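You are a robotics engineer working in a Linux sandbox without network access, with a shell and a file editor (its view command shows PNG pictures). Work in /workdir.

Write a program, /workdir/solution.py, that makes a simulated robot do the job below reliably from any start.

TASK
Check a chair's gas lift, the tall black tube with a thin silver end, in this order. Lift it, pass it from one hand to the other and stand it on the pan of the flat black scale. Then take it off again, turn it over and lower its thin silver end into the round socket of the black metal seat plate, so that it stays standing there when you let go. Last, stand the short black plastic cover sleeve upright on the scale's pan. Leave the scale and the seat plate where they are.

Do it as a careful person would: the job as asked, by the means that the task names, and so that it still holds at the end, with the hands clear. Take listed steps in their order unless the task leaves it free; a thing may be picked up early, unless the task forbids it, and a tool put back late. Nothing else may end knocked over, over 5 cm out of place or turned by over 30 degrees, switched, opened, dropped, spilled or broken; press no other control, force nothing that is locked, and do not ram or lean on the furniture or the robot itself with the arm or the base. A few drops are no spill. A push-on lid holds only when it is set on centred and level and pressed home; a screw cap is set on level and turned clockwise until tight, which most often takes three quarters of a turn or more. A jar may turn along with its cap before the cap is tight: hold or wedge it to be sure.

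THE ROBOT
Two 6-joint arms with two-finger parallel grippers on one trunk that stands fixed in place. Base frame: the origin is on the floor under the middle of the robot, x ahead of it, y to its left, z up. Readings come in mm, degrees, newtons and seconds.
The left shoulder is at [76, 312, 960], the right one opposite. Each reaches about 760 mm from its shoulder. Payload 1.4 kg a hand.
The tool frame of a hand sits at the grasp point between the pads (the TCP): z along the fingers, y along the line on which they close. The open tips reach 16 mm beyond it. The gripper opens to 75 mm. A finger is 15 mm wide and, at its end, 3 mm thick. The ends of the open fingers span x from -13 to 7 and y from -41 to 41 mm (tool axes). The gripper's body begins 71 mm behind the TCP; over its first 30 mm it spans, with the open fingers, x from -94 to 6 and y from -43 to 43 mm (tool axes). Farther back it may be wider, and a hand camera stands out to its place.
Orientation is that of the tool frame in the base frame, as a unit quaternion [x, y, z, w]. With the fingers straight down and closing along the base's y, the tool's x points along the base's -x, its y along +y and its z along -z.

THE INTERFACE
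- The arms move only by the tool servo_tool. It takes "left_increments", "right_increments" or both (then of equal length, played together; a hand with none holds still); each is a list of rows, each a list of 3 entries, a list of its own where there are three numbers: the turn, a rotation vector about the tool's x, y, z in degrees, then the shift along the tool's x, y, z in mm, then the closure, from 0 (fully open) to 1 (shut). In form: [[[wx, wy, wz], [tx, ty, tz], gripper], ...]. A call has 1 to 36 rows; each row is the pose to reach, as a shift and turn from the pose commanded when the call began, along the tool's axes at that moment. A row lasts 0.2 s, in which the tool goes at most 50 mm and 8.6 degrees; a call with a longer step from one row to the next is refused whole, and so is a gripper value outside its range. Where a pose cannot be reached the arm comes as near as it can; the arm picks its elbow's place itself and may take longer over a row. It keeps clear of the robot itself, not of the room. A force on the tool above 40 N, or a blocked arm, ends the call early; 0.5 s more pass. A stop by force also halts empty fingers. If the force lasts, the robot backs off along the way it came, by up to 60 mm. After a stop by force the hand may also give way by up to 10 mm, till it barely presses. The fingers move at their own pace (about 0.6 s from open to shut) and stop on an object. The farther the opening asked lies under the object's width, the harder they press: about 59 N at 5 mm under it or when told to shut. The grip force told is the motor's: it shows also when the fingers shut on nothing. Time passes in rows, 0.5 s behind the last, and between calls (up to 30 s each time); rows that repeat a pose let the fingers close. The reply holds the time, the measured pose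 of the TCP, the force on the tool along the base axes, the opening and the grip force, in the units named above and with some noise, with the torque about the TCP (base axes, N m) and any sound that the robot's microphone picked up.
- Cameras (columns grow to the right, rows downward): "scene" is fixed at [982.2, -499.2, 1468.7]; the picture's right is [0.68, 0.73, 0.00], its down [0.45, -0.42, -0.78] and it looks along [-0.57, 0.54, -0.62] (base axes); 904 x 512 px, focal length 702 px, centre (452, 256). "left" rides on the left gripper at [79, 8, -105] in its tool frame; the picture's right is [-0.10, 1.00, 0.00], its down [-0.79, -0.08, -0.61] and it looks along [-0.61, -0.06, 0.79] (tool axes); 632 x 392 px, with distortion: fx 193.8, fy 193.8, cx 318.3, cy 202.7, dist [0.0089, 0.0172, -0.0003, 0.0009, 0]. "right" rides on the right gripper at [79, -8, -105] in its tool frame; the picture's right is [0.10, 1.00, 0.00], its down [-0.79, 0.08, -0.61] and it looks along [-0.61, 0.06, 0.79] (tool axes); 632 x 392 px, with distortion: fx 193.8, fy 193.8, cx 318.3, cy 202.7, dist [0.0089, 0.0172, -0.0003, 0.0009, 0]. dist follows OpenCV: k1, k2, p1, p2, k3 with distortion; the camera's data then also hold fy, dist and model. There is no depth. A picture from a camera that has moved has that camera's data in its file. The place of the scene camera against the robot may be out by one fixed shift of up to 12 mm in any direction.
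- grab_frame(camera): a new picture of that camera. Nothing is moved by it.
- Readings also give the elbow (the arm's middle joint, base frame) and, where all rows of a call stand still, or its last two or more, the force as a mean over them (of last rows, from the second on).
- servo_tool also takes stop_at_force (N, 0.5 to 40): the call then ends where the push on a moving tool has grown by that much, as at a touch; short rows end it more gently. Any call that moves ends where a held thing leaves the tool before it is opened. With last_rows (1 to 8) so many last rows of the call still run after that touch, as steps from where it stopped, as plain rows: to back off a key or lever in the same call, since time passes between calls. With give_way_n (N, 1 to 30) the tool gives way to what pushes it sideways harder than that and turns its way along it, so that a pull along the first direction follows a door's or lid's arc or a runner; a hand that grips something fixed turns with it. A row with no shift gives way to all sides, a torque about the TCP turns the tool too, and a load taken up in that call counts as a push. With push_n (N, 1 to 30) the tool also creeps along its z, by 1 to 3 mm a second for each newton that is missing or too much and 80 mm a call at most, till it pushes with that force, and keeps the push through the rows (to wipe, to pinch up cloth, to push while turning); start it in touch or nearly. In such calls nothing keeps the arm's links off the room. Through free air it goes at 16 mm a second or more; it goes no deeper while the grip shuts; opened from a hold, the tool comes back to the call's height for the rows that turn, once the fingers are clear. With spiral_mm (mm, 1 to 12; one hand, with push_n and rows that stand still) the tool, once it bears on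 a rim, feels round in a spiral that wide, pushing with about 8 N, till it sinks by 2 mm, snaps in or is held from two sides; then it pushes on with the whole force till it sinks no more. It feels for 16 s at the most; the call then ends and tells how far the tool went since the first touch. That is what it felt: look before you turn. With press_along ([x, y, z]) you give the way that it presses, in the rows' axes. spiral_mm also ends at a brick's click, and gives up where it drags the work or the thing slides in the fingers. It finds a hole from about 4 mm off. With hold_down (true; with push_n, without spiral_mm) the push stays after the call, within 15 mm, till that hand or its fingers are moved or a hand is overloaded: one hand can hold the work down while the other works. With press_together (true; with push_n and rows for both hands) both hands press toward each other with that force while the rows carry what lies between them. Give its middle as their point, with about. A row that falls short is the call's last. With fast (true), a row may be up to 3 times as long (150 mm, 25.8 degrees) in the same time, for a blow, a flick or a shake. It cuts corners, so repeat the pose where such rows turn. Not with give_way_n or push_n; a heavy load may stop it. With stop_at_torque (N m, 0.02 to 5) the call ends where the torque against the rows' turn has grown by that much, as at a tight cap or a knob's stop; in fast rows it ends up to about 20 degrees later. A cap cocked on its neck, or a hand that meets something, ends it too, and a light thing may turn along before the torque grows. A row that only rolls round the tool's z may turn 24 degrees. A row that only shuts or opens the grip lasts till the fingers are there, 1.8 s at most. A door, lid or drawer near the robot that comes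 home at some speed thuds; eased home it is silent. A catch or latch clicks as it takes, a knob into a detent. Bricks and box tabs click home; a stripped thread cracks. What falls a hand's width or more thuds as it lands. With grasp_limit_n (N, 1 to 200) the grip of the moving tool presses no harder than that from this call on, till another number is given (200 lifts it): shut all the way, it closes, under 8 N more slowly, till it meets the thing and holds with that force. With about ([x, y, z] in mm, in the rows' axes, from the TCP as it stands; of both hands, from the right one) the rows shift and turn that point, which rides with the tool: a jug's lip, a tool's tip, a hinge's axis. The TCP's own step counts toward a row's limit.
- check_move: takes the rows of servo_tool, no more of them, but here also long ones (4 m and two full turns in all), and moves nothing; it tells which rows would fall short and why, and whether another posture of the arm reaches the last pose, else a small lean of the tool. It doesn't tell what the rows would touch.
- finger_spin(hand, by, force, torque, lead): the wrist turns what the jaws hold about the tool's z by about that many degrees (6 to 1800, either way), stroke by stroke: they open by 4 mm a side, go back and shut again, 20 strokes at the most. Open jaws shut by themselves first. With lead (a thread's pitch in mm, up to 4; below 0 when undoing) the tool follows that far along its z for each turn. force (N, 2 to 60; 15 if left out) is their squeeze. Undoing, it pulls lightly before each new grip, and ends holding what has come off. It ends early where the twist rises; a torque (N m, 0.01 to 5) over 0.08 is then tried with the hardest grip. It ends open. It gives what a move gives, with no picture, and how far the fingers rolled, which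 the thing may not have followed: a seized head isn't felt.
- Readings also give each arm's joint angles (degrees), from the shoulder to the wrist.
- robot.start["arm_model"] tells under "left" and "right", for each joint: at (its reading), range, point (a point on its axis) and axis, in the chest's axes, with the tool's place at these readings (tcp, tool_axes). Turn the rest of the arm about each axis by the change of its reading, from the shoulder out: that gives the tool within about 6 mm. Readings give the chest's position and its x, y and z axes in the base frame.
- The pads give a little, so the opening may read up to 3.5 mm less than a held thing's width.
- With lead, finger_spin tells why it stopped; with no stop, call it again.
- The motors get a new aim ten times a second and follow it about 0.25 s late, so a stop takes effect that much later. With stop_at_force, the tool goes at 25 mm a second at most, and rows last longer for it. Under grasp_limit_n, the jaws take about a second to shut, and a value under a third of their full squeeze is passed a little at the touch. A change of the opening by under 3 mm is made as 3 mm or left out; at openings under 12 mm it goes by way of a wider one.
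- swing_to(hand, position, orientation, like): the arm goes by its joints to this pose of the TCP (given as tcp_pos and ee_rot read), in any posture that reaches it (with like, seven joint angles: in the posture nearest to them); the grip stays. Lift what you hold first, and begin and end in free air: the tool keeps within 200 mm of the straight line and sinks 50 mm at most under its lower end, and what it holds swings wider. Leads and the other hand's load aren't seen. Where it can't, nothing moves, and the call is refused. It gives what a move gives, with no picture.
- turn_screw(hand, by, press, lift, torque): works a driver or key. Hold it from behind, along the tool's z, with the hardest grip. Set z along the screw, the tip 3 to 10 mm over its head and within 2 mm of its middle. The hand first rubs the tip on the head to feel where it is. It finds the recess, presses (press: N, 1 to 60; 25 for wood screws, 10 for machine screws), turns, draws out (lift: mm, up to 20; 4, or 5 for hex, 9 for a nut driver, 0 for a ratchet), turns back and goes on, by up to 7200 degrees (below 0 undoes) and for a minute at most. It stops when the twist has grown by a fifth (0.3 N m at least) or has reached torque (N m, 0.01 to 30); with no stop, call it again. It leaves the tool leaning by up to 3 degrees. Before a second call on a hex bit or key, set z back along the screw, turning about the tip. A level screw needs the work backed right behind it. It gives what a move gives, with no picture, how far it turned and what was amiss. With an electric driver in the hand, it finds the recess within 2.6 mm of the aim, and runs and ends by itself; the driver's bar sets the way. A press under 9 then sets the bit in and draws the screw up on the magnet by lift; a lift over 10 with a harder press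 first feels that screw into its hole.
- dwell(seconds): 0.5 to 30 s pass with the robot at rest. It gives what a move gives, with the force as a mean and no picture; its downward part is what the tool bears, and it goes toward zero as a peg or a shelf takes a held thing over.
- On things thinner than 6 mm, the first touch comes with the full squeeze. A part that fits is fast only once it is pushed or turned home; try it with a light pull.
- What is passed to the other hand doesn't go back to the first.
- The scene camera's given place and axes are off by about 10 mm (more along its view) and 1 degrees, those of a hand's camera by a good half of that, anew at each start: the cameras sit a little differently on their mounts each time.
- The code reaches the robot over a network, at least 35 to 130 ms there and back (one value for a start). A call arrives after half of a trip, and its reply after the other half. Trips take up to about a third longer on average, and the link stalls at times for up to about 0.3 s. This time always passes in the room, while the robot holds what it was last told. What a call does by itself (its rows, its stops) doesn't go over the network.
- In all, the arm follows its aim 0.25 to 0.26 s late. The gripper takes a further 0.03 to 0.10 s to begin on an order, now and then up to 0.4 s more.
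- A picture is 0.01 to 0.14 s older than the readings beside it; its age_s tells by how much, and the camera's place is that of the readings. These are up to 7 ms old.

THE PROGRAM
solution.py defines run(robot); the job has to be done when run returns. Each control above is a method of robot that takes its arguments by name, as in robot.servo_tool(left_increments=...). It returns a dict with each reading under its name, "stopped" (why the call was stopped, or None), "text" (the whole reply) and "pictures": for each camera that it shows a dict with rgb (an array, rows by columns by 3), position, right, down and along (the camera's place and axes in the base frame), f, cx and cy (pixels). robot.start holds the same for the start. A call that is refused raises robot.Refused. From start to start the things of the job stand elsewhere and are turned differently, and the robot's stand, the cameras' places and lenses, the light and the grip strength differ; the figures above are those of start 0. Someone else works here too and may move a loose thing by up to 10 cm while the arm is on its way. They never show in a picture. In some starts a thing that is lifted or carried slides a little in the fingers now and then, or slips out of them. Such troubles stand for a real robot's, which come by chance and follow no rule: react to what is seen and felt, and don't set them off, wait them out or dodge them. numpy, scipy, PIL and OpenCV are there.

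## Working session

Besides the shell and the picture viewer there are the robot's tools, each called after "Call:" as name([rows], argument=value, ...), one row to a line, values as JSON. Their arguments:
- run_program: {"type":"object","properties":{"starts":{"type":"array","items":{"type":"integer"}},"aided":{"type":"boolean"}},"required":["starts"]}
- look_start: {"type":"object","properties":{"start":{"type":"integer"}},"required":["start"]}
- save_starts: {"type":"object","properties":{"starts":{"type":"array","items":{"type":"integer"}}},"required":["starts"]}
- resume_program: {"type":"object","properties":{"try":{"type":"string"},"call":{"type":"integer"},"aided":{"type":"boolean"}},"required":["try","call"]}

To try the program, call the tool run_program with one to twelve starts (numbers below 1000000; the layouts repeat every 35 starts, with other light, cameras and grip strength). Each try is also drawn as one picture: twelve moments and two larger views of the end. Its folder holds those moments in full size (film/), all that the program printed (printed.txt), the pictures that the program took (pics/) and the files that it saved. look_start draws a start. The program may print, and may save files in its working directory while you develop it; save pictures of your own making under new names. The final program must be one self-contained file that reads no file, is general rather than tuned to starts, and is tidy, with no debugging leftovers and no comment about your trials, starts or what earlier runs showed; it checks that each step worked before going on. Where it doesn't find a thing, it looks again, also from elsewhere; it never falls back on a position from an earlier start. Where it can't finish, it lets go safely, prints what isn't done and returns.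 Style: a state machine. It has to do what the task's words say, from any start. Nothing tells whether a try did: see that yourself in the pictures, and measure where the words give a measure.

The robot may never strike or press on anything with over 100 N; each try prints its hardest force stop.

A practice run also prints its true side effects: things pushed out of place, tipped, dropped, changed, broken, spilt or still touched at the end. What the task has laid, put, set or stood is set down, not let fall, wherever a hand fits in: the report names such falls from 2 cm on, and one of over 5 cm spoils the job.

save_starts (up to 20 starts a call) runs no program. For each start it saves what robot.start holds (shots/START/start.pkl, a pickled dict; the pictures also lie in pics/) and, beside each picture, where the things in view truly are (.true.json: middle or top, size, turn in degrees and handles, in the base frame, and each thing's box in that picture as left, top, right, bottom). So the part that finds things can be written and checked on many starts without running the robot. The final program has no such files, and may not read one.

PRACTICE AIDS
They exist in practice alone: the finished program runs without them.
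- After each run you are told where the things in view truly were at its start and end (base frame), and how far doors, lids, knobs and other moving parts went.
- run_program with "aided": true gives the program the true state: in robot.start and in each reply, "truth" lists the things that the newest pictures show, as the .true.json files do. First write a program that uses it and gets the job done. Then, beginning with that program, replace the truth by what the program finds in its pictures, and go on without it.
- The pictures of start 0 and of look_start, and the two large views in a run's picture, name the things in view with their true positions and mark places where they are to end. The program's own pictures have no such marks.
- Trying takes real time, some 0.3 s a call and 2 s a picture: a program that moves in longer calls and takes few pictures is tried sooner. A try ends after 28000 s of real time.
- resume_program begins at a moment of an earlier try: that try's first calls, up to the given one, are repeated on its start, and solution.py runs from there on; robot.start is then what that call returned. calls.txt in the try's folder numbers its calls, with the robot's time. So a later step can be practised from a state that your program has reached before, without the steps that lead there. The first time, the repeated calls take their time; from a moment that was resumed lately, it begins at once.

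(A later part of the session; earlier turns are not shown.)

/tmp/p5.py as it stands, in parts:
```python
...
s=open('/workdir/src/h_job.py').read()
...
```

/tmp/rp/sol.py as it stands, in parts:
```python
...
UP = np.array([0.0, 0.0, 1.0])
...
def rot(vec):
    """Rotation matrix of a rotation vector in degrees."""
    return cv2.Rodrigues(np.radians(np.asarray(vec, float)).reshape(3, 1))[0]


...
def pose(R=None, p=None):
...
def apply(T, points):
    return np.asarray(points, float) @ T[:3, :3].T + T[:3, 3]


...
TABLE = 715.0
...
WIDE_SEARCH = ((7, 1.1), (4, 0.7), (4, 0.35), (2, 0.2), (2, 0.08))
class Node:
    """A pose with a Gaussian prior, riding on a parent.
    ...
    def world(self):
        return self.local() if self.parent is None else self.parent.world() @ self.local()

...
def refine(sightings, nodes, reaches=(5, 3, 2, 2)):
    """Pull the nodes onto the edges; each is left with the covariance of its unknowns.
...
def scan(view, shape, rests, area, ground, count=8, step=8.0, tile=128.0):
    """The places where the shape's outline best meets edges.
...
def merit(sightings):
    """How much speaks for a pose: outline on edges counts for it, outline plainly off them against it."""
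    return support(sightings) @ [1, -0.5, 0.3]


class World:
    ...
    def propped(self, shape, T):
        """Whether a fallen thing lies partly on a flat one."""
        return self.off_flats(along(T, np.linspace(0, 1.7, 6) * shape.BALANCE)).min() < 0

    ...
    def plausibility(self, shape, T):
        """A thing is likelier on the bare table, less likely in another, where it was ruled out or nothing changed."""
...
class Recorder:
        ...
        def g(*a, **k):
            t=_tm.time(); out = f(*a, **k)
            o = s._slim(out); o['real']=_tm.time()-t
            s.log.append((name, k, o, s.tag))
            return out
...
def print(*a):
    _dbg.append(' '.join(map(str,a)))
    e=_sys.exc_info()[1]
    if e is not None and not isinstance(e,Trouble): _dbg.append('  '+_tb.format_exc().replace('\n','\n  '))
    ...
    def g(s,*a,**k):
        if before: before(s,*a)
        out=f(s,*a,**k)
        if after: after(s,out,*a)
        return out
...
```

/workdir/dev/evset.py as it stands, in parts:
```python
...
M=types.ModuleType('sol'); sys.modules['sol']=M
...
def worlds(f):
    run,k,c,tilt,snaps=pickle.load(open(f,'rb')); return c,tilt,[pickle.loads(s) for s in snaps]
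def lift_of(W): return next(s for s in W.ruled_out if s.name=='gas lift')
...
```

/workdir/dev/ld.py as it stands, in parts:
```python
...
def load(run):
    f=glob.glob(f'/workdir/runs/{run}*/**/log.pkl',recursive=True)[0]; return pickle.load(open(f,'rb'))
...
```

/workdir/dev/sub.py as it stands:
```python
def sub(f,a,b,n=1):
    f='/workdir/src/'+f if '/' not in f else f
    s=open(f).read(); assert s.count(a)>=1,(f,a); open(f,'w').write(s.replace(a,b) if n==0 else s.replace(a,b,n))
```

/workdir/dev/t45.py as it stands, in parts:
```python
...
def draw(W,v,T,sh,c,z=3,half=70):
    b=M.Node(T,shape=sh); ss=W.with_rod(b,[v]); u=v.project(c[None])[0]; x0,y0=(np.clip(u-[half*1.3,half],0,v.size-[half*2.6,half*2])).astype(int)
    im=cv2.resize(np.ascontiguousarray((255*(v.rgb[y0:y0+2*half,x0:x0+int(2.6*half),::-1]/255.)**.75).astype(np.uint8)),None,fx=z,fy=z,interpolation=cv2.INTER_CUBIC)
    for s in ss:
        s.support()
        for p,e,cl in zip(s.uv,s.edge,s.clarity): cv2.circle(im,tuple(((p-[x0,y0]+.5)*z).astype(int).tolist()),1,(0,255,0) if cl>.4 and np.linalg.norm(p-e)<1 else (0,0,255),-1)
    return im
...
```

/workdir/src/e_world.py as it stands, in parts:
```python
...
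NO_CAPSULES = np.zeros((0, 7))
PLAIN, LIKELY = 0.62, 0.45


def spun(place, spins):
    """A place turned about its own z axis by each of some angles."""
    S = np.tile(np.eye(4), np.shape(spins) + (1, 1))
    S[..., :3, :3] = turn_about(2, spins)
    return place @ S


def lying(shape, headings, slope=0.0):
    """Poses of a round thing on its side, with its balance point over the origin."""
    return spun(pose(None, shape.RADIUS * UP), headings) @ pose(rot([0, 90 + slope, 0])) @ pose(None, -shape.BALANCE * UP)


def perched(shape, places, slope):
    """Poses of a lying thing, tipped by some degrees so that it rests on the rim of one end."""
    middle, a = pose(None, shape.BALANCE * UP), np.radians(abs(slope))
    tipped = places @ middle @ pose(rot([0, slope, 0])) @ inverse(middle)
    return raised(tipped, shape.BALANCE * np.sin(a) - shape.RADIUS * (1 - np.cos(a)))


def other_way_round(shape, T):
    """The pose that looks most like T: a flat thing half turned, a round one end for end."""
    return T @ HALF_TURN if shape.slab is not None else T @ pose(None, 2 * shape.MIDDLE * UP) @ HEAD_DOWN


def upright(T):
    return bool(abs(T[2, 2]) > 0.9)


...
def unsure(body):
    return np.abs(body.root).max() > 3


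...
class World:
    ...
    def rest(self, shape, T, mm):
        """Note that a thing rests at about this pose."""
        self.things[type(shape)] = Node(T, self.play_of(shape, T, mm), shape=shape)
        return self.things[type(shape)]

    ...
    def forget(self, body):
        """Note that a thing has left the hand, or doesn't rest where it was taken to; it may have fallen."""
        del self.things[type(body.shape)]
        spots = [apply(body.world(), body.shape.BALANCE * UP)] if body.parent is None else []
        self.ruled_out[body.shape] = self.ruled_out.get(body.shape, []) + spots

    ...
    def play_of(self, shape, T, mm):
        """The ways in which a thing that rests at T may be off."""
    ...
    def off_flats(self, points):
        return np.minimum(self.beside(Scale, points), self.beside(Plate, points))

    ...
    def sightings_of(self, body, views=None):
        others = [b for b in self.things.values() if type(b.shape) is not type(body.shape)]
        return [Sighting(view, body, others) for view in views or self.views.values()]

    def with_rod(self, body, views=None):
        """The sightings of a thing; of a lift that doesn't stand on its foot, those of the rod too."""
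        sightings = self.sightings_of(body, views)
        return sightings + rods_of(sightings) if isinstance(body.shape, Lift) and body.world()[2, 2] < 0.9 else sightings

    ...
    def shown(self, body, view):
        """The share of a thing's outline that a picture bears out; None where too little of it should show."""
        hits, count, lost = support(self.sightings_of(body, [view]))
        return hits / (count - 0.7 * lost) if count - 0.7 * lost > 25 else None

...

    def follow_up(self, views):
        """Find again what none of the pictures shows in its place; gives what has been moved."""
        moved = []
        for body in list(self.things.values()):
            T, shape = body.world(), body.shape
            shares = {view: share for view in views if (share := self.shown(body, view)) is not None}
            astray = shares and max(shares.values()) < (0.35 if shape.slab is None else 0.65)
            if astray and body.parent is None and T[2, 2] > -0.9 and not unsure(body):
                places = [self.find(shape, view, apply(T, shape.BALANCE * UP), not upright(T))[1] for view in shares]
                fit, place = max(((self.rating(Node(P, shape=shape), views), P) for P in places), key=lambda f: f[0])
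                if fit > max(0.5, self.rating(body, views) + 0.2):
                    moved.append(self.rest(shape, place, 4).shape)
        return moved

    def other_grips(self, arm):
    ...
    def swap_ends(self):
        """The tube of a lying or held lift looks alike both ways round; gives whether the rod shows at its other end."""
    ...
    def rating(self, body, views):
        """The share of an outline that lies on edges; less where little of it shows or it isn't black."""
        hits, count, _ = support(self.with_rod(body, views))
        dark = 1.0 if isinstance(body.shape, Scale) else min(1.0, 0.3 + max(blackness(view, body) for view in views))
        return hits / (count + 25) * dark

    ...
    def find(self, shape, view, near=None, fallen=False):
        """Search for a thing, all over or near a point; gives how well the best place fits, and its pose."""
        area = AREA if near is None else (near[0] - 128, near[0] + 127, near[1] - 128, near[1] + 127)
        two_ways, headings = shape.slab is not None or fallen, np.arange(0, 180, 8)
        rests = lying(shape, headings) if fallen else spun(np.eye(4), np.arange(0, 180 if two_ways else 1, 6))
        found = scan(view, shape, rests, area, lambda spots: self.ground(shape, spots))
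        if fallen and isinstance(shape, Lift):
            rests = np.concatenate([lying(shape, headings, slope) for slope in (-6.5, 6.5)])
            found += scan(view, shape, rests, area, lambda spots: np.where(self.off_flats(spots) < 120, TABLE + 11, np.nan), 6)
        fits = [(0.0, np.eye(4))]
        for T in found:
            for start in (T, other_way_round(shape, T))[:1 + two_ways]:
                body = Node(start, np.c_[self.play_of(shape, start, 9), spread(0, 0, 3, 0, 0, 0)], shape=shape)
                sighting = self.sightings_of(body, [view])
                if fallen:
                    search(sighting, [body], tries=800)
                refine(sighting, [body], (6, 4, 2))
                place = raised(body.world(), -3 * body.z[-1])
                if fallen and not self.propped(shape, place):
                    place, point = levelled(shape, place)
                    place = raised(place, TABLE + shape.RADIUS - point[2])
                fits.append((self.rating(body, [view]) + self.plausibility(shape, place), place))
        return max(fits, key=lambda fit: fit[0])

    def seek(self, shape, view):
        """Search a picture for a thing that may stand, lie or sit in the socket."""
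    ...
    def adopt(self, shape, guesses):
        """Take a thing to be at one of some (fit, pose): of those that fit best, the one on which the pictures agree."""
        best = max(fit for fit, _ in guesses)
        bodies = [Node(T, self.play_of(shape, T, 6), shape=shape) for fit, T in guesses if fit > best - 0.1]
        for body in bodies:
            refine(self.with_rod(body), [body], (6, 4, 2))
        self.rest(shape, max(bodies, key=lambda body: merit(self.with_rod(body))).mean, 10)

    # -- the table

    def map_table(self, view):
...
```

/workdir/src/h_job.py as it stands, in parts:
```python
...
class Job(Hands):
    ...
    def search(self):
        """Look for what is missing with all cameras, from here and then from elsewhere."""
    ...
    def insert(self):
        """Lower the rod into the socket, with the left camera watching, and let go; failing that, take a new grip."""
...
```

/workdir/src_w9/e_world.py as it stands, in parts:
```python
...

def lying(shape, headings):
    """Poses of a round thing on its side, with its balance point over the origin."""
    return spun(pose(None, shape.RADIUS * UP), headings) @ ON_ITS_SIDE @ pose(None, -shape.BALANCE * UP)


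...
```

```bash
cd /workdir && cat dev/evset.py; echo ------; cat dev/mkset.py; echo ------; cat dev/cases.py; echo -----; cat dev/t45.py; ls /tmp/set | head -30; sed -n '/^class Plate/,/^class Scale/p' src/b_shapes.py
```

```text
import sys,types,glob,pickle,time,numpy as np
M=types.ModuleType('sol'); sys.modules['sol']=M
exec(''.join(open(f).read() for f in sorted(glob.glob('/workdir/src/[a-h]_*.py'))),M.__dict__)
def worlds(f):
    run,k,c,tilt,snaps=pickle.load(open(f,'rb')); return c,tilt,[pickle.loads(s) for s in snaps]
def lift_of(W): return next(s for s in W.ruled_out if s.name=='gas lift')
if __name__=='__main__':
  for f in sorted(glob.glob('/tmp/set/*.pkl'))[int(sys.argv[1])::2]:
    c,tilt,Ws=worlds(f); o=[]; t=time.time()
    for W in Ws[:int(sys.argv[2])]:
        sh=lift_of(W); s=[]
        for n,v in W.views.items():
            fit,T=W.seek(sh,v); e=np.linalg.norm(M.apply(T,[0,0,145])-c)
            if fit>.42: s.append(f"{n[0]}{fit*100:.0f}"+('+' if e<12 else f'~{e:.0f}' if e<110 else 'X'))
        o.append(' '.join(s) or '.')
    print(f[9:-4],c.round().astype(int),tilt,' | '.join(o),f'{time.time()-t:.0f}s',flush=True)
------
"""for each logged fall: worlds (pickled) after each look of the search, with the lift missing"""
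import sys; from replay import *; import copy,types,time
cases=[c for c in pickle.load(open('/workdir/dev/cases.pkl','rb')) if c[0][:3] not in('027','028','029','031','032')]
M=types.ModuleType('sol'); sys.modules['sol']=M
exec(''.join(open(f).read() for f in sorted(glob.glob('/workdir/src/[a-h]_*.py'))),M.__dict__)
os.makedirs('/tmp/set',exist_ok=True)
for run,k,end,c,tilt in cases[int(sys.argv[1])::2]:
    log=load(run); r=Replay(log); J=M.Job(r); W=J.world
    try:
        s=J.survey
        for _ in range(8):
            s=s()
            if W.bare.any(): break
    except Exception as e: print(run,'early',repr(e))
    lift=W.things[M.Lift]; lift.parent=J.left.hand; W.forget(lift); snaps=[]
    for i in range(k-2,end-2):
        if [log[j][0]=='grab_frame' and log[j][1]['camera'] for j in (i,i+1,i+2)]==['scene','left','right']:
            for a in J.arms: a.read(next(log[j][2] for j in range(i,-1,-1) if 'left_finger_gap' in log[j][2])); a.aim=a.q
            if snaps and max(np.abs(a.q-q).max() for a,q in zip(J.arms,last))<3: continue
            last=[a.q for a in J.arms]; r.log=log[:i]; W.look('left','right')
            for v in list(W.views.values())+[W.before]: v.maps={}
            for a in J.arms: a.robot=None
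            W.robot=None; snaps.append(pickle.dumps(W)); W.robot=r
            if len(snaps)==9: break
    pickle.dump((run,k,c,tilt,snaps),open(f'/tmp/set/{run}_{k}.pkl','wb')); print(run,k,len(snaps),flush=True)
------
"""lists logged falls of the lift: run, index of the stop, groups of pictures while the lift stays put"""
import pickle,glob,os,numpy as np
out=[]
for d in sorted(glob.glob('/workdir/runs/0[2-9]*')):
    if not os.path.exists(d+'/log.pkl') or not os.path.exists(d+'/dbg.txt') or int(d.split('/')[-1][:3])<26: continue
    txt=open(d+'/dbg.txt').read()
    if 'INJECTED' not in txt and 'left the' not in txt: continue
    log=pickle.load(open(d+'/log.pkl','rb'))
    sts=[int(l.split()[2]) for l in txt.split('\n') if l.startswith('STATE search')]; done=[]
    for k in sts:
        tr=[(i,t) for i in range(k,min(len(log),k+90)) for t in log[i][2].get('truth',[]) if t['name']=='gas lift']
        if not tr or not 30<tr[0][1]['tilt']<150: continue
        c=np.array(tr[0][1]['centre'])
        if any(np.linalg.norm(c-x)<25 for x in done) or c[2]<700: continue
        done.append(c); end=next((i for i,t in tr if np.linalg.norm(np.array(t['centre'])-c)>6),min(len(log),k+90))
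        out.append((d.split('/')[-1],k,end,c,tr[0][1]['tilt'])); print(out[-1][0],k,end,c.round(),tr[0][1]['tilt'],flush=True)
pickle.dump(out,open('cases.pkl','wb'))
-----
from evset import *
import cv2
def draw(W,v,T,sh,c,z=3,half=70):
    b=M.Node(T,shape=sh); ss=W.with_rod(b,[v]); u=v.project(c[None])[0]; x0,y0=(np.clip(u-[half*1.3,half],0,v.size-[half*2.6,half*2])).astype(int)
    im=cv2.resize(np.ascontiguousarray((255*(v.rgb[y0:y0+2*half,x0:x0+int(2.6*half),::-1]/255.)**.75).astype(np.uint8)),None,fx=z,fy=z,interpolation=cv2.INTER_CUBIC)
    for s in ss:
        s.support()
        for p,e,cl in zip(s.uv,s.edge,s.clarity): cv2.circle(im,tuple(((p-[x0,y0]+.5)*z).astype(int).tolist()),1,(0,255,0) if cl>.4 and np.linalg.norm(p-e)<1 else (0,0,255),-1)
    return im
if __name__=='__main__':
  ims=[]
  for a in sys.argv[1:]:
    n,i,cam=a.split(':'); c,tilt,Ws=worlds(glob.glob(f'/tmp/set/*{n}*')[0]); W=Ws[int(i)]; sh=lift_of(W); v=W.views[cam]
    fit,T=W.seek(sh,v); b=M.Node(T,shape=sh)
    print(a,round(fit,2),round(W.plausibility(sh,T),2),[np.round(s.support()) for s in W.with_rod(b,[v])],M.apply(T,[0,0,145]).round(),c,T[:3,2].round(2),[round(W.shown(t,v) or 0,2) for t in W.things.values()])
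    ims.append(draw(W,v,T,sh,c,z=2.5))
  while len(ims)%3: ims.append(0*ims[0])
  cv2.imwrite('/tmp/m.png',np.vstack([np.hstack(ims[i:i+3]) for i in range(0,len(ims),3)]))
026_start41_125.pkl
030_start72_120.pkl
030_start78_125.pkl
033_start80_122.pkl
033_start80_89.pkl
033_start85_146.pkl
033_start86_146.pkl
033_start86_92.pkl
033_start87_121.pkl
033_start87_431.pkl
033_start90_88.pkl
036_start217_121.pkl
039_start234_92.pkl
039_start242_142.pkl
039_start242_169.pkl
039_start242_193.pkl
039_start242_273.pkl
039_start243_91.pkl
039_start245_309.pkl
039_start245_92.pkl
039_start246_124.pkl
class Plate(Shape):
    name = "seat plate"
    SOCKET, RIM_HEIGHT, FLOOR_HEIGHT = np.array([0, -45.0, 0]), 62.0, 31.0
    RIM = rounded_box(184, 264, 20)
    slab = np.array([92.0, 132.0, 3.0])
    HANDLE, BORE = rounded_box(62, 32, 5, (201, -45)), rounded_box(28.02, 28.02, 14, SOCKET[:2])
    SLOTS = [rounded_box(9, 22, 0.5, (x, y)) for x in (-68, 68) for y in (-110, 110)]
    capsules = np.array([[0, 52, 38, 0, 52, 45, 35], [0, -45, 35, 0, -45, 45, 27],
                         [-18, -65, 14, -18, 65, 14, 22], [18, -65, 14, 18, 65, 14, 22],
                         [35, -45, 16, 170, -45, 30, 8], [178, -52, 33, 225, -52, 37, 11], [178, -38, 33, 225, -38, 37, 11.0]])
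    black = grid_of([-75, -55, 55, 75], [-85, -15, 40, 85], [2])

    def rough_outline(self, eye):
        return slab_outline(self.RIM, 0, 2.5, eye)

    def outline(self, eye):
        slots = [slab_outline((points, -normals), 0, 2.5, eye) for points, normals in self.SLOTS]
        return joined([unhidden(joined([self.rough_outline(eye)] + slots), eye, self.capsules),
                       unhidden(slab_outline(self.HANDLE, 30, 39, eye), eye, self.capsules[[0, 1, 4]]),
                       unhidden(slab_outline(self.BORE, self.RIM_HEIGHT, self.RIM_HEIGHT, eye), eye, self.capsules[:1])])


class Chest(Shape):
    """The robot's own cross beam, in the base frame: it pins the scene camera to the robot."""

    LOW, HIGH = np.array([-79, -432.9, 794.3]), np.array([162.5, 432.9, 858.0])

    def outline(self, eye):
        size, middle = self.HIGH - self.LOW, (self.HIGH + self.LOW) / 2
        return slab_outline(rounded_box(size[0], size[1], 1, middle[:2], step=8), self.LOW[2], self.HIGH[2], eye)


class Fingers(Shape):
    """The fingers as the hand's own camera sees them, in the tool frame."""

    INNER = np.array([[5, 0, 14.2], [-4.5, 0, 14.3], [-16.8, 0, 0.7], [-43.2, 0, -40]])
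    OUTER = np.array([[6.3, 2.7, 14.2], [8.3, 6.4, -15.6], [10.3, 16.3, -45]])
    BULK = np.r_[INNER, OUTER, [[7, 0, 16], [-62, 0, -68], [12, 22, -55], [12, 24, -72], [12, 0, -72], [-50, 24, -72]]]
    BODY = grid_of([-94, 12], [-48, 48], [-104, -62])
    either_way = True

    def __init__(self, gap):
        self.gap = gap

    def sides(self, points):
        return [(points + [0, self.gap / 2, 0]) * [1, side, 1] for side in (-1, 1)]

    def outline(self, eye):
        parts = []
        for line, side in zip(self.sides(self.INNER) + self.sides(self.OUTER), (1.0, -1.0, -1.0, 1.0)):
            for a, b in zip(line, line[1:]):
                s = np.arange(0.5, np.linalg.norm(b - a), 1.3)[:, None]
                parts.append((a + s * unit(b - a), np.tile(unit(b - a), (len(s), 1)), np.tile([0, side, 0], (len(s), 1))))
        return joined(parts)
```

```bash
cd /workdir && rm -rf src_w11 && cp -r src src_w11 && grep -n "lying(" src/*.py && cat dev/sub.py && cd dev && (python3 evset.py 0 2 > /tmp/ev0.txt 2>&1 & python3 evset.py 1 2 > /tmp/ev1.txt 2>&1; wait; cat /tmp/ev0.txt /tmp/ev1.txt | sort | tee /tmp/ev_base.txt)
```

```text
src/e_world.py:19:def lying(shape, headings, slope=0.0):
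src/e_world.py:355:        rests = lying(shape, headings) if fallen else spun(np.eye(4), np.arange(0, 180 if two_ways else 1, 6))
src/e_world.py:358:            rests = np.concatenate([lying(shape, headings, slope) for slope in (-6.5, 6.5)])
src/h_job.py:253:        places = np.tile(spun(np.eye(4), SPINS[::3]) if stand else lying(shape, np.arange(0, 360, 7.5)), (len(spots), 1, 1, 1))
def sub(f,a,b,n=1):
    f='/workdir/src/'+f if '/' not in f else f
    s=open(f).read(); assert s.count(a)>=1,(f,a); open(f,'w').write(s.replace(a,b) if n==0 else s.replace(a,b,n))
026_start41_125 [ 724 -586  740] 90 s75+ l48X r64~97 8s
030_start72_120 [ 525 -577  740] 90 r75+ 9s
030_start78_125 [ 410 -562  740] 90 r64~95 | s65+ l70~21 r77+ 23s
033_start80_122 [545 205 740] 90 s79+ l74+ r63X | s81+ l53~92 r63X 21s
033_start80_89 [539 161 746] 97 s62+ l70+ 7s
033_start85_146 [693 307 740] 90 s67+ l53+ r65~94 | s67+ l54X r55X 22s
033_start86_146 [ 650 -387  740] 90 s65+ r52+ | s65+ l53~78 r53~19 22s
033_start86_92 [ 779 -246  740] 90 s76+ l47X 8s
033_start87_121 [ 590 -390  740] 90 s51X | s50X l65+ r68+ 19s
033_start87_431 [ 465 -466  745] 87 . | l66~19 r58X 21s
033_start90_88 [ 773 -299  740] 90 s75+ 8s
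036_start217_121 [ 328 -503  740] 90 s72+ r57+ 9s
039_start234_92 [ 470 -273  771] 76 r66~90 | . 25s
039_start242_142 [ 527 -619  740] 90 s87+ r69+ 9s
039_start242_169 [ 552 -635  740] 90 s85+ r80+ 9s
039_start242_193 [ 648 -704  740] 90 s73+ r75+ | s44~45 r63~97 17s
039_start242_273 [ 704 -714  740] 90 s69+ r61~77 | s70+ r64~13 18s
039_start243_91 [ 705 -112  740] 90 s47~26 | s45~26 l47X 20s
039_start245_309 [ 626 -656  740] 90 s43X r52~34 | s42X l84+ r74+ 20s
039_start245_92 [ 592 -638  740] 90 s42X r81+ | s43X l83+ r81+ 21s
039_start246_124 [ 661 -386  745] 88 s52~96 l52X | s56~96 l50~93 r44~103 19s
```

```bash
cd /workdir && sed -n '1,/^class Plate/p' src/b_shapes.py
```

```text
# ---------------------------------------------------------------- the parts (mm, origin under their middle)

TABLE = 715.0


def rounded_box(width, length, corner, centre=(0, 0), step=2.0):
    """Points round a rounded rectangle and their outward normals, in the plane z = 0."""
    points, normals = [], []
    half = np.array([width, length]) / 2 - corner
    for k, sign in enumerate(((1, 1), (-1, 1), (-1, -1), (1, -1))):
        a = np.radians(90 * k + np.arange(0.5, max(int(corner * 1.6 / step), 1)) * 90 / max(int(corner * 1.6 / step), 1))
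        arc = np.c_[np.cos(a), np.sin(a)]
        n = np.array([-np.sin(k * np.pi / 2), np.cos(k * np.pi / 2)])
        count = max(int(2 * half[k % 2] / step), 1)
        run = (np.arange(0.5, count) * 2 * half[k % 2] / count)[:, None] * [-n[1], n[0]]
        points += [half * sign + corner * arc, half * sign + corner * n + run]
        normals += [arc, np.tile(n, (count, 1))]
    points, normals = np.concatenate(points) + centre, np.concatenate(normals)
    return np.c_[points, 0 * points[:, 0]], np.c_[normals, 0 * points[:, 0]]


def slab_outline(rim, bottom, top, eye):
    """The silhouette of an upright prism: its lower edge where it faces the eye, else its upper."""
    points, normals = rim
    facing = ((eye - points) * normals).sum(1) > 0
    return points + np.where(facing, bottom, top)[:, None] * UP, np.cross(UP, normals), normals


def lathe_outline(profile, eye, step=2.0):
    """The silhouette of a body turned about z, from its (radius, height) corners bottom up."""
    profile = np.array(profile, float)
    runs = np.diff(profile, axis=0)
    faces = np.r_[[[0, -1]], unit(runs)[:, ::-1] * [1, -1], [[0, 1]]]
    toward, away = np.arctan2(eye[1], eye[0]), np.hypot(eye[0], eye[1])
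    parts = []
    for (r, z), below, above in zip(profile, faces, faces[1:]):
        if below[0] * above[1] - below[1] * above[0] > 0.3:
            a = toward + np.arange(0, 2 * np.pi, step / r)
            radial = np.c_[np.cos(a), np.sin(a), 0 * a]
            sight = np.c_[away * np.cos(a - toward) - r, 0 * a + eye[2] - z]
            on = radial[(sight @ below) * (sight @ above) < 0]
            mean = unit(below + above)
            parts.append((r * on + z * UP, np.cross(UP, on), mean[0] * on + mean[1] * UP))
    for start, run, face in zip(profile, runs, faces[1:]):
        cosine = (start[0] - face[1] * (eye[2] - start[1]) / max(face[0], 1e-6)) / away
        if abs(cosine) < 1 and run[1] > 2 * step:
            line = start + np.arange(step / 2, run[1], step)[:, None] / run[1] * run
            for a in toward + np.arccos(cosine) * np.array([-1, 1]):
                radial = np.array([np.cos(a), np.sin(a), 0])
                parts.append((line[:, :1] * radial + line[:, 1:] * UP,
                              np.tile(unit(run[0] * radial + run[1] * UP), (len(line), 1)), np.tile(radial, (len(line), 1))))
    return joined(parts)


def joined(parts):
    return tuple(np.concatenate(column) for column in zip(*parts))


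def unhidden(outline, eye, capsules):
    """The outline without the points that have one of the capsules in front of or behind them."""
    far = eye + 2 * (outline[0] - eye)
    keep = (segment_distance(eye, far[:, None], capsules[:, :3], capsules[:, 3:6]) > capsules[:, 6]).all(1)
    return tuple(column[keep] for column in outline)


def only(outline, keep):
    return tuple(column[keep] for column in outline)


def grid_of(xs, ys, zs):
    return np.stack(np.meshgrid(xs, ys, zs), -1).reshape(-1, 3).astype(float)


class Shape:
    """A body's outline for a given eye, capsules round its bulk, and points on its black faces.

    An outline is three arrays: points, tangents, and directions toward the brighter side.
    A glossy round side mirrors its surroundings at the very edge; gloss is the mm that this blurs."""

    capsules = np.zeros((0, 7))
    black = np.zeros((0, 3))
    slab = None
    BALANCE = MIDDLE = gloss = 0.0
    either_way = False

    def rough_outline(self, eye):
        return self.outline(eye)


class Round(Shape):
    """A thing that is turned about its z axis, and that the hands take; MIDDLE is that of its black part."""

    RADIUS, gloss = 0.0, 1.1

    def radius_at(self, height):
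        return self.RADIUS

    def fills(self, gap, height):
        """Whether fingers that are shut on the thing at some height would stand so far apart."""
        return -9 < gap - 2 * self.radius_at(height) < 5


class Lift(Round):
    name = "gas lift"
    LENGTH, TUBE, RADIUS, ROD, MIDDLE = 290.0, 191.0, 24.8, 14.0, 95.5
    WEIGHT, BALANCE, SQUEEZE = 9.3, 118.0, 200
    capsules = np.array([[0, 0, 18, 0, 0, 176, 26], [0, 0, 205, 0, 0, 280, 15.0]])
    black = grid_of([-11, 11], [-11, 11], np.arange(20, 180, 17))

    def radius_at(self, height):
        return self.ROD if height > self.TUBE else self.RADIUS

    def outline(self, eye):
        tube = lathe_outline([(21.8, 0), (self.RADIUS, 30), (self.RADIUS, self.TUBE)], eye)
        return unhidden(tube, eye, np.array([[0, 0, 200, 0, 0, 280, 17.0]]))


class Rod(Shape):
    """The lift's thin end mirrors the room, so its edges may be lighter or darker."""

    either_way = True

    def outline(self, eye):
        rod = lathe_outline([(Lift.ROD, Lift.TUBE + 8), (Lift.ROD, Lift.LENGTH)], eye)
        return unhidden(only(rod, rod[0][:, 2] > Lift.TUBE + 8.5), eye, Lift.capsules[:1])


class Cover(Round):
    name = "cover sleeve"
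    RADIUS, WALL, LENGTH, MIDDLE = 33.3, 62.0, 77.0, 37.0
    WEIGHT, BALANCE, SQUEEZE = 0.6, 35.0, 14
    capsules = np.array([[0, 0, 26, 0, 0, 51, 39.0]])
    black = grid_of([-12, 12], [-12, 12], [20, 38, 56])

    def outline(self, eye):
        return lathe_outline([(self.RADIUS, 0), (self.RADIUS, self.WALL), (27.8, self.LENGTH)], eye)


class Scale(Shape):
    name = "scale"
    HEIGHT, PAN, PAN_SIZE = 18.0, np.array([0, 18.0, 18.0]), np.array([146.0, 140.0])
    RIM = rounded_box(170, 220, 22)
    slab = np.array([85.0, 110.0, HEIGHT])
    DISPLAY = rounded_box(60, 24, 0.5, (0, -86.2))
    black = grid_of([-65, -22, 22, 65], [-55, -10, 35, 75], [18])

    def rough_outline(self, eye):
        return slab_outline(self.RIM, 0, self.HEIGHT, eye)

    def outline(self, eye):
        rim = slab_outline(self.RIM, 0, self.HEIGHT - 1, eye)
        display = slab_outline((self.DISPLAY[0], -self.DISPLAY[1]), self.HEIGHT, self.HEIGHT, eye)
        return joined([only(rim, (unit(eye - rim[0]) * rim[2]).sum(1) < -0.08), display])


class Plate(Shape):
```

```bash
cd /workdir/dev && cat > /tmp/e1.py <<'EOF'
import sys; sys.path.insert(0,'/workdir/dev')
from sub import sub
sub('e_world.py','''def lying(shape, headings, slope=0.0):
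    """Poses of a round thing on its side, with its balance point over the origin."""
    return spun(pose(None, shape.RADIUS * UP), headings) @ pose(rot([0, 90 + slope, 0])) @ pose(None, -shape.BALANCE * UP)
''','''def lying(shape, headings):
    """Poses of a round thing on its side, with its balance point over the origin."""
    return spun(pose(None, shape.RADIUS * UP), headings) @ pose(rot([0, 90, 0])) @ pose(None, -shape.BALANCE * UP)
''')
sub('e_world.py','''        if fallen and isinstance(shape, Lift):
            rests = np.concatenate([lying(shape, headings, slope) for slope in (-6.5, 6.5)])
            found += scan(view, shape, rests, area, lambda spots: np.where(self.off_flats(spots) < 120, TABLE + 11, np.nan), 6)
''','''        for slope, within in PROPPED * (fallen and isinstance(shape, Lift)):
            tipped = np.concatenate([perched(shape, rests, slope), perched(shape, rests, -slope)])
            found += scan(view, shape, tipped, area, lambda spots: np.where(self.off_flats(spots) < within, TABLE, np.nan), 5)
''')
sub('e_world.py','''PLAIN, LIKELY = 0.62, 0.45
''','''PLAIN, LIKELY = 0.62, 0.45
PROPPED = ((6.0, 120), (14.0, 30))      # slopes of a lift that leans on a flat thing, and how near to one it then is
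''')
sub('e_world.py','''    def follow_up(self, views):
        """Find again what none of the pictures shows in its place; gives what has been moved."""
        moved = []
        for body in list(self.things.values()):
            T, shape = body.world(), body.shape
            shares = {view: share for view in views if (share := self.shown(body, view)) is not None}
            astray = shares and max(shares.values()) < (0.35 if shape.slab is None else 0.65)
            if astray and body.parent is None and T[2, 2] > -0.9 and not unsure(body):
                places = [self.find(shape, view, apply(T, shape.BALANCE * UP), not upright(T))[1] for view in shares]
                fit, place = max(((self.rating(Node(P, shape=shape), views), P) for P in places), key=lambda f: f[0])
                if fit > max(0.5, self.rating(body, views) + 0.2):
                    moved.append(self.rest(shape, place, 4).shape)
        return moved
''','''    def denials(self, body, views):
        """The pictures that should show a resting thing, unless any of them does."""
        shares = {view: share for view in views if (share := self.shown(body, view)) is not None}
        astray = body.parent is None and max(shares.values(), default=1) < (0.35 if body.shape.slab is None else 0.65)
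        return list(shares) if astray else []

    def follow_up(self, views):
        """Find again what none of the pictures shows in its place; gives what has been moved."""
        moved = []
        for body in list(self.things.values()):
            T, shape = body.world(), body.shape
            if T[2, 2] > -0.9 and not unsure(body) and (denials := self.denials(body, views)):
                places = [self.find(shape, view, apply(T, shape.BALANCE * UP), not upright(T))[1] for view in denials]
                fit, place = max(((self.rating(Node(P, shape=shape), views), P) for P in places), key=lambda f: f[0])
                if fit > max(0.5, self.rating(body, views) + 0.2):
                    moved.append(self.rest(shape, place, 4).shape)
        return moved
''')
sub('e_world.py','''        best = max(fit for fit, _ in guesses)
        bodies = [Node(T, self.play_of(shape, T, 6), shape=shape) for fit, T in guesses if fit > best - 0.1]
        for body in bodies:
            refine(self.with_rod(body), [body], (6, 4, 2))
''','''        best = max(fit for fit, _ in guesses)
        places = [T for fit, T in guesses if fit > best - 0.1]
        places += [other_way_round(shape, T) for T in places if not upright(T)]
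        bodies = [Node(T, self.play_of(shape, T, 8), shape=shape) for T in places]
        for body in bodies:
            search(self.sightings_of(body), [body])
            refine(self.with_rod(body), [body], (4, 3, 2))
''')
EOF
python3 /tmp/e1.py
cat > evset2.py <<'EOF'
from evset import *
for f in sorted(glob.glob('/tmp/set/*.pkl'))[int(sys.argv[1])::2]:
    if len(sys.argv)>2 and not any(a in f for a in sys.argv[2:]): continue
    c,tilt,Ws=worlds(f); o=[]; t=time.time(); guesses=[]; res='none'
    for k,W in enumerate(Ws):
        sh=lift_of(W); s=[]
        cov=W.things.get(M.Cover)
        if cov is not None and hasattr(W,'denials') and W.denials(cov,W.views.values()): W.forget(cov); s.append('(cover gone)')
        for n,v in W.views.items():
            fit,T=W.seek(sh,v); e=np.linalg.norm(M.apply(T,[0,0,145])-c)
            if fit>M.LIKELY: guesses.append((fit,T)); s.append(f"{n[0]}{fit*100:.0f}"+('+' if e<12 else f'~{e:.0f}' if e<110 else 'X'))
        o.append(' '.join(s) or '.')
        if guesses and (max(g[0] for g in guesses)>M.PLAIN or k==len(Ws)-1):
            W.adopt(sh,guesses); W.fit(); sw=W.swap_ends(); T=W.things[M.Lift].world()
            res=f"err {np.linalg.norm(M.apply(T,[0,0,145])-c):.0f} tilt {np.degrees(np.arccos(T[2,2])):.0f}"+' swapped'*int(sw); break
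    print(f[9:-4],c.round().astype(int),tilt,' | '.join(o),'=>',res,f'{time.time()-t:.0f}s',flush=True)
EOF
(timeout 560 python3 evset2.py 0 > /tmp/ev0.txt 2>&1 & timeout 560 python3 evset2.py 1 > /tmp/ev1.txt 2>&1; wait; cat /tmp/ev0.txt /tmp/ev1.txt | sort | tee /tmp/ev_1.txt)
```

```text
026_start41_125 [ 724 -586  740] 90 s75+ l48X r64~97 => err 1 tilt 90 11s
030_start72_120 [ 525 -577  740] 90 r75+ => err 1 tilt 90 12s
030_start78_125 [ 410 -562  740] 90 r59+ | s63+ l76~49 r77+ => err 1 tilt 90 28s
033_start80_122 [545 205 740] 90 s79+ l74+ r61X => err 1 tilt 90 14s
033_start80_89 [539 161 746] 97 s62+ l70+ => err 1 tilt 97 9s
033_start85_146 [693 307 740] 90 s67+ l53+ r65~94 => err 0 tilt 90 15s
033_start86_146 [ 650 -387  740] 90 s65+ r52+ => err 3 tilt 91 13s
033_start86_92 [ 779 -246  740] 90 s76+ l47X => err 1 tilt 90 10s
033_start87_121 [ 590 -390  740] 90 . | s50X l65+ r68+ => err 1 tilt 90 23s
033_start87_431 [ 465 -466  745] 87 . | l68~20 r58X => err 5 tilt 90 26s
033_start90_88 [ 773 -299  740] 90 s75+ => err 2 tilt 90 9s
036_start217_121 [ 328 -503  740] 90 s72+ r60X => err 0 tilt 90 11s
039_start234_92 [ 470 -273  771] 76 r66~90 => err 28 tilt 90 13s
039_start242_142 [ 527 -619  740] 90 s87+ r69+ => err 1 tilt 90 11s
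039_start242_169 [ 552 -635  740] 90 s85+ r80+ => err 1 tilt 90 11s
039_start242_193 [ 648 -704  740] 90 s73+ r75+ => err 1 tilt 90 11s
039_start242_273 [ 704 -714  740] 90 s69+ r61~77 => err 1 tilt 90 11s
039_start243_91 [ 705 -112  740] 90 (cover gone) s58~21 | (cover gone) s68~27 l47X r51~29 => err 14 tilt 90 24s
039_start245_309 [ 626 -656  740] 90 r52~34 | l84+ r74+ => err 1 tilt 90 23s
039_start245_92 [ 592 -638  740] 90 r81+ => err 1 tilt 90 10s
039_start246_124 [ 661 -386  745] 88 s52~96 l52X | s56~96 l50~93 r51~67 | s52~96 l51X | s56~96 l51X r50~51 | s56~95 l50X r51~47 | s56~96 l49X r55~62 | s49~95 l51X r61~98 | s57~95 r56~68 | s56~96 l49X r56~43 => err 7 tilt 90 107s
```

```bash
cd /workdir/dev && cat > t46.py <<'EOF'
from t45 import *
ims=[]
for a in sys.argv[1:]:
    n,i=a.split(':'); c,tilt,Ws=worlds(glob.glob(f'/tmp/set/*{n}*')[0]); W=Ws[int(i)]; sh=lift_of(W)
    cov=W.things.get(M.Cover)
    if cov is not None and W.denials(cov,W.views.values()): W.forget(cov)
    g=[x for v in W.views.values() if (x:=W.seek(sh,v))[0]>.42]
    for f,T in g: print(a,round(f,2),M.apply(T,[0,0,145]).round(),T[:3,2].round(2),W.propped(sh,T))
    W.adopt(sh,g); W.fit(); W.swap_ends(); T=W.things[M.Lift].world()
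    print(' ->',M.apply(T,[0,0,145]).round(),T[:3,2].round(2),c,tilt,[round(W.shown(W.things[M.Lift],v) or 0,2) for v in W.views.values()])
    ims+=[draw(W,v,T,sh,c,z=2.5) for v in W.views.values()]
cv2.imwrite('/tmp/m.png',np.vstack([np.hstack(ims[i:i+3]) for i in range(0,len(ims),3)]))
EOF
python3 t46.py 234_92:0 234_92:1 243_91:1
```

```text
234_92:0 0.42 [ 537. -455.  757.] [ 0.92  0.2  -0.35] True
234_92:0 0.66 [ 435. -194.  748.] [-0.46  0.88 -0.08] True
 -> [ 480. -274.  745.] [ 0.49 -0.87  0.01] [ 470. -273.  771.] 76 [np.float64(0.54), 0, np.float64(0.93)]
234_92:1 0.48 [ 450. -276.  788.] [ 0.39 -0.89  0.25] True
 -> [ 449. -281.  767.] [ 0.25 -0.94  0.22] [ 470. -273.  771.] 76 [np.float64(0.64), np.float64(0.42), np.float64(0.45)]
243_91:1 0.68 [ 720. -134.  740.] [0.91 0.42 0.  ] False
243_91:1 0.47 [ 503. -296.  740.] [ 0.35 -0.93  0.06] True
243_91:1 0.51 [ 679. -126.  740.] [ 0.93  0.38 -0.  ] False
 -> [ 710. -125.  740.] [0.96 0.28 0.  ] [ 705. -112.  740.] 90 [np.float64(0.49), np.float64(0.71), np.float64(0.44)]
```

View /tmp/m.png

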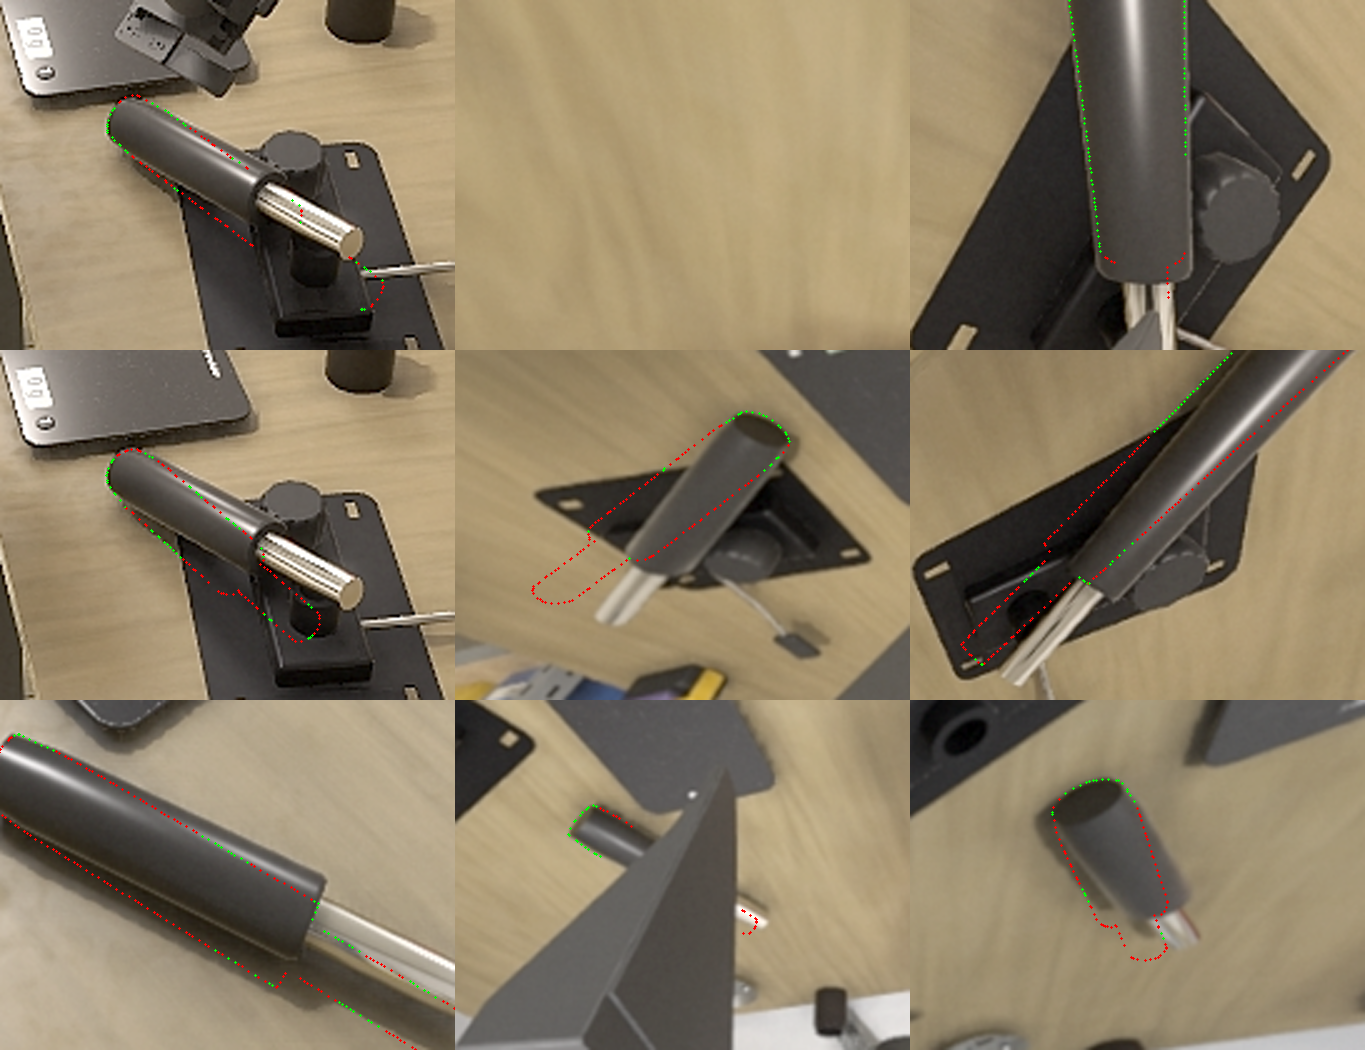

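```bash
cd /workdir/dev && cat > mkguess.py <<'EOF'
from evset import *
for f in sorted(glob.glob('/tmp/set/*.pkl'))[int(sys.argv[1])::2]:
    c,tilt,Ws=worlds(f); out=[]
    for k,W in enumerate(Ws[:3]):
        sh=lift_of(W); cov=W.things.get(M.Cover)
        if cov is not None and W.denials(cov,W.views.values()): W.forget(cov)
        out.append([W.seek(sh,v) for v in W.views.values()])
    pickle.dump(out,open('/tmp/guess_'+f[9:],'wb'))
EOF
(timeout 570 python3 mkguess.py 0 & timeout 570 python3 mkguess.py 1; wait); ls /tmp/guess_* | wc -l
```

```text
21
```

```bash
cd /workdir/dev && cat > evadopt.py <<'EOF'
from evset import *
from sol import *
def v0(self,shape,guesses): self.adopt(shape,guesses)
def make(mm,wide,tips,margin=.1,tries=2500,pen=0):
    def adopt(self,shape,guesses):
        best=max(fit for fit,_ in guesses)
        places=[T for fit,T in guesses if fit>best-margin]
        places+=[other_way_round(shape,T) for T in places if not upright(T)]
        places+=[perched(shape,T,s) for T in places if self.propped(shape,T) for s in tips]
        bodies=[Node(T,self.play_of(shape,T,m),shape=shape) for T in places for m in mm]
        for b in bodies:
            search(self.sightings_of(b),[b],*((WIDE_SEARCH,tries) if wide else ()))
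            refine(self.with_rod(b),[b],(4,3,2))
        self.rest(shape,max(bodies,key=lambda b:merit(self.with_rod(b))+pen*self.plausibility(shape,b.world())).world(),4)
    return adopt
V=[v0,make((8,),0,()),make((16,),1,()),make((8,18),1,(),tries=6000),make((8,18),1,(-12,12),tries=6000),make((8,18),1,(-12,12),.2,tries=6000,pen=100)]
for f in sorted(glob.glob('/tmp/set/*.pkl'))[int(sys.argv[1])::2]:
    G=pickle.load(open('/tmp/guess_'+f[9:],'rb')); t=time.time()
    for k,g in enumerate(G[:2]):
        g=[x for x in g if x[0]>LIKELY]
        if not g: continue
        o=[]
        for v in V:
            c,tilt,Ws=worlds(f); W=Ws[k]; sh=lift_of(W); cov=W.things.get(M.Cover)
            if cov is not None and W.denials(cov,W.views.values()): W.forget(cov)
            v(W,sh,g); W.fit(); W.swap_ends(); T=W.things[Lift].world()
            o.append(f"{np.linalg.norm(apply(T,[0,0,145])-c):4.0f}")
        print(f'{f[9:-4]:18s}',k,f'{max(x[0] for x in g):.2f}',*o,f'{time.time()-t:.0f}s',flush=True)
EOF
(timeout 570 python3 evadopt.py 0 > /tmp/ev0.txt 2>&1 & timeout 570 python3 evadopt.py 1 > /tmp/ev1.txt 2>&1; wait; cat /tmp/ev0.txt /tmp/ev1.txt | sort)
```

```text
026_start41_125    0 0.75    1    1    1    1    1    1 9s
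030_start72_120    0 0.75    1    1    1    1    1    1 4s
030_start78_125    0 0.59    5    1   94    1    1    1 8s
030_start78_125    1 0.77    1    1    1    1    1    1 27s
033_start80_122    0 0.79    1    1    1    1    1    1 13s
033_start80_122    1 0.81    0    0    0    0    0    0 24s
033_start80_89     0 0.70    1    1    1    1    1    1 13s
033_start85_146    0 0.67    0    0    0    0    0    0 13s
033_start85_146    1 0.67    1    1    1    1    1    1 27s
033_start86_146    0 0.65    3    4    4    4    4    4 13s
033_start86_146    1 0.65    5    5    5    5    5    5 32s
033_start86_92     0 0.76    1    1    1    1    1    1 8s
033_start87_121    1 0.68    1    1    1    1    1    1 11s
033_start87_431    1 0.68    5    5    5    6    6    6 14s
033_start90_88     0 0.75    2    2    2    2    2    2 6s
036_start217_121   0 0.72    0    0    0    0    0    0 8s
039_start234_92    0 0.66   28   28   28   11   33   95 9s
039_start234_92    1 0.48   23   12   98   12   12   12 22s
039_start242_142   0 0.87    1    1    1    1    1    1 7s
039_start242_169   0 0.85    1    1    1    1    1    1 8s
039_start242_193   0 0.75    1    1    1    1    1    1 8s
039_start242_193   1 0.63    1    1    1    1    1    1 14s
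039_start242_273   0 0.69    1    1    1    1    1    1 9s
039_start242_273   1 0.70    1    1    1    1    1    1 17s
039_start243_91    0 0.58   19   19   19   19   19   19 4s
039_start243_91    1 0.68   14    1    1    1    1    1 14s
039_start245_309   0 0.52   82   66   68   66   66   66 5s
039_start245_309   1 0.84    1    1    1    1    1    1 13s
039_start245_92    0 0.81    1    1    1    1    1    1 5s
039_start245_92    1 0.83    1    1    1    1    1    1 14s
039_start246_124   0 0.52    7    7    7    7    7    7 6s
039_start246_124   1 0.56    7    7    7    7    7    7 21s
```

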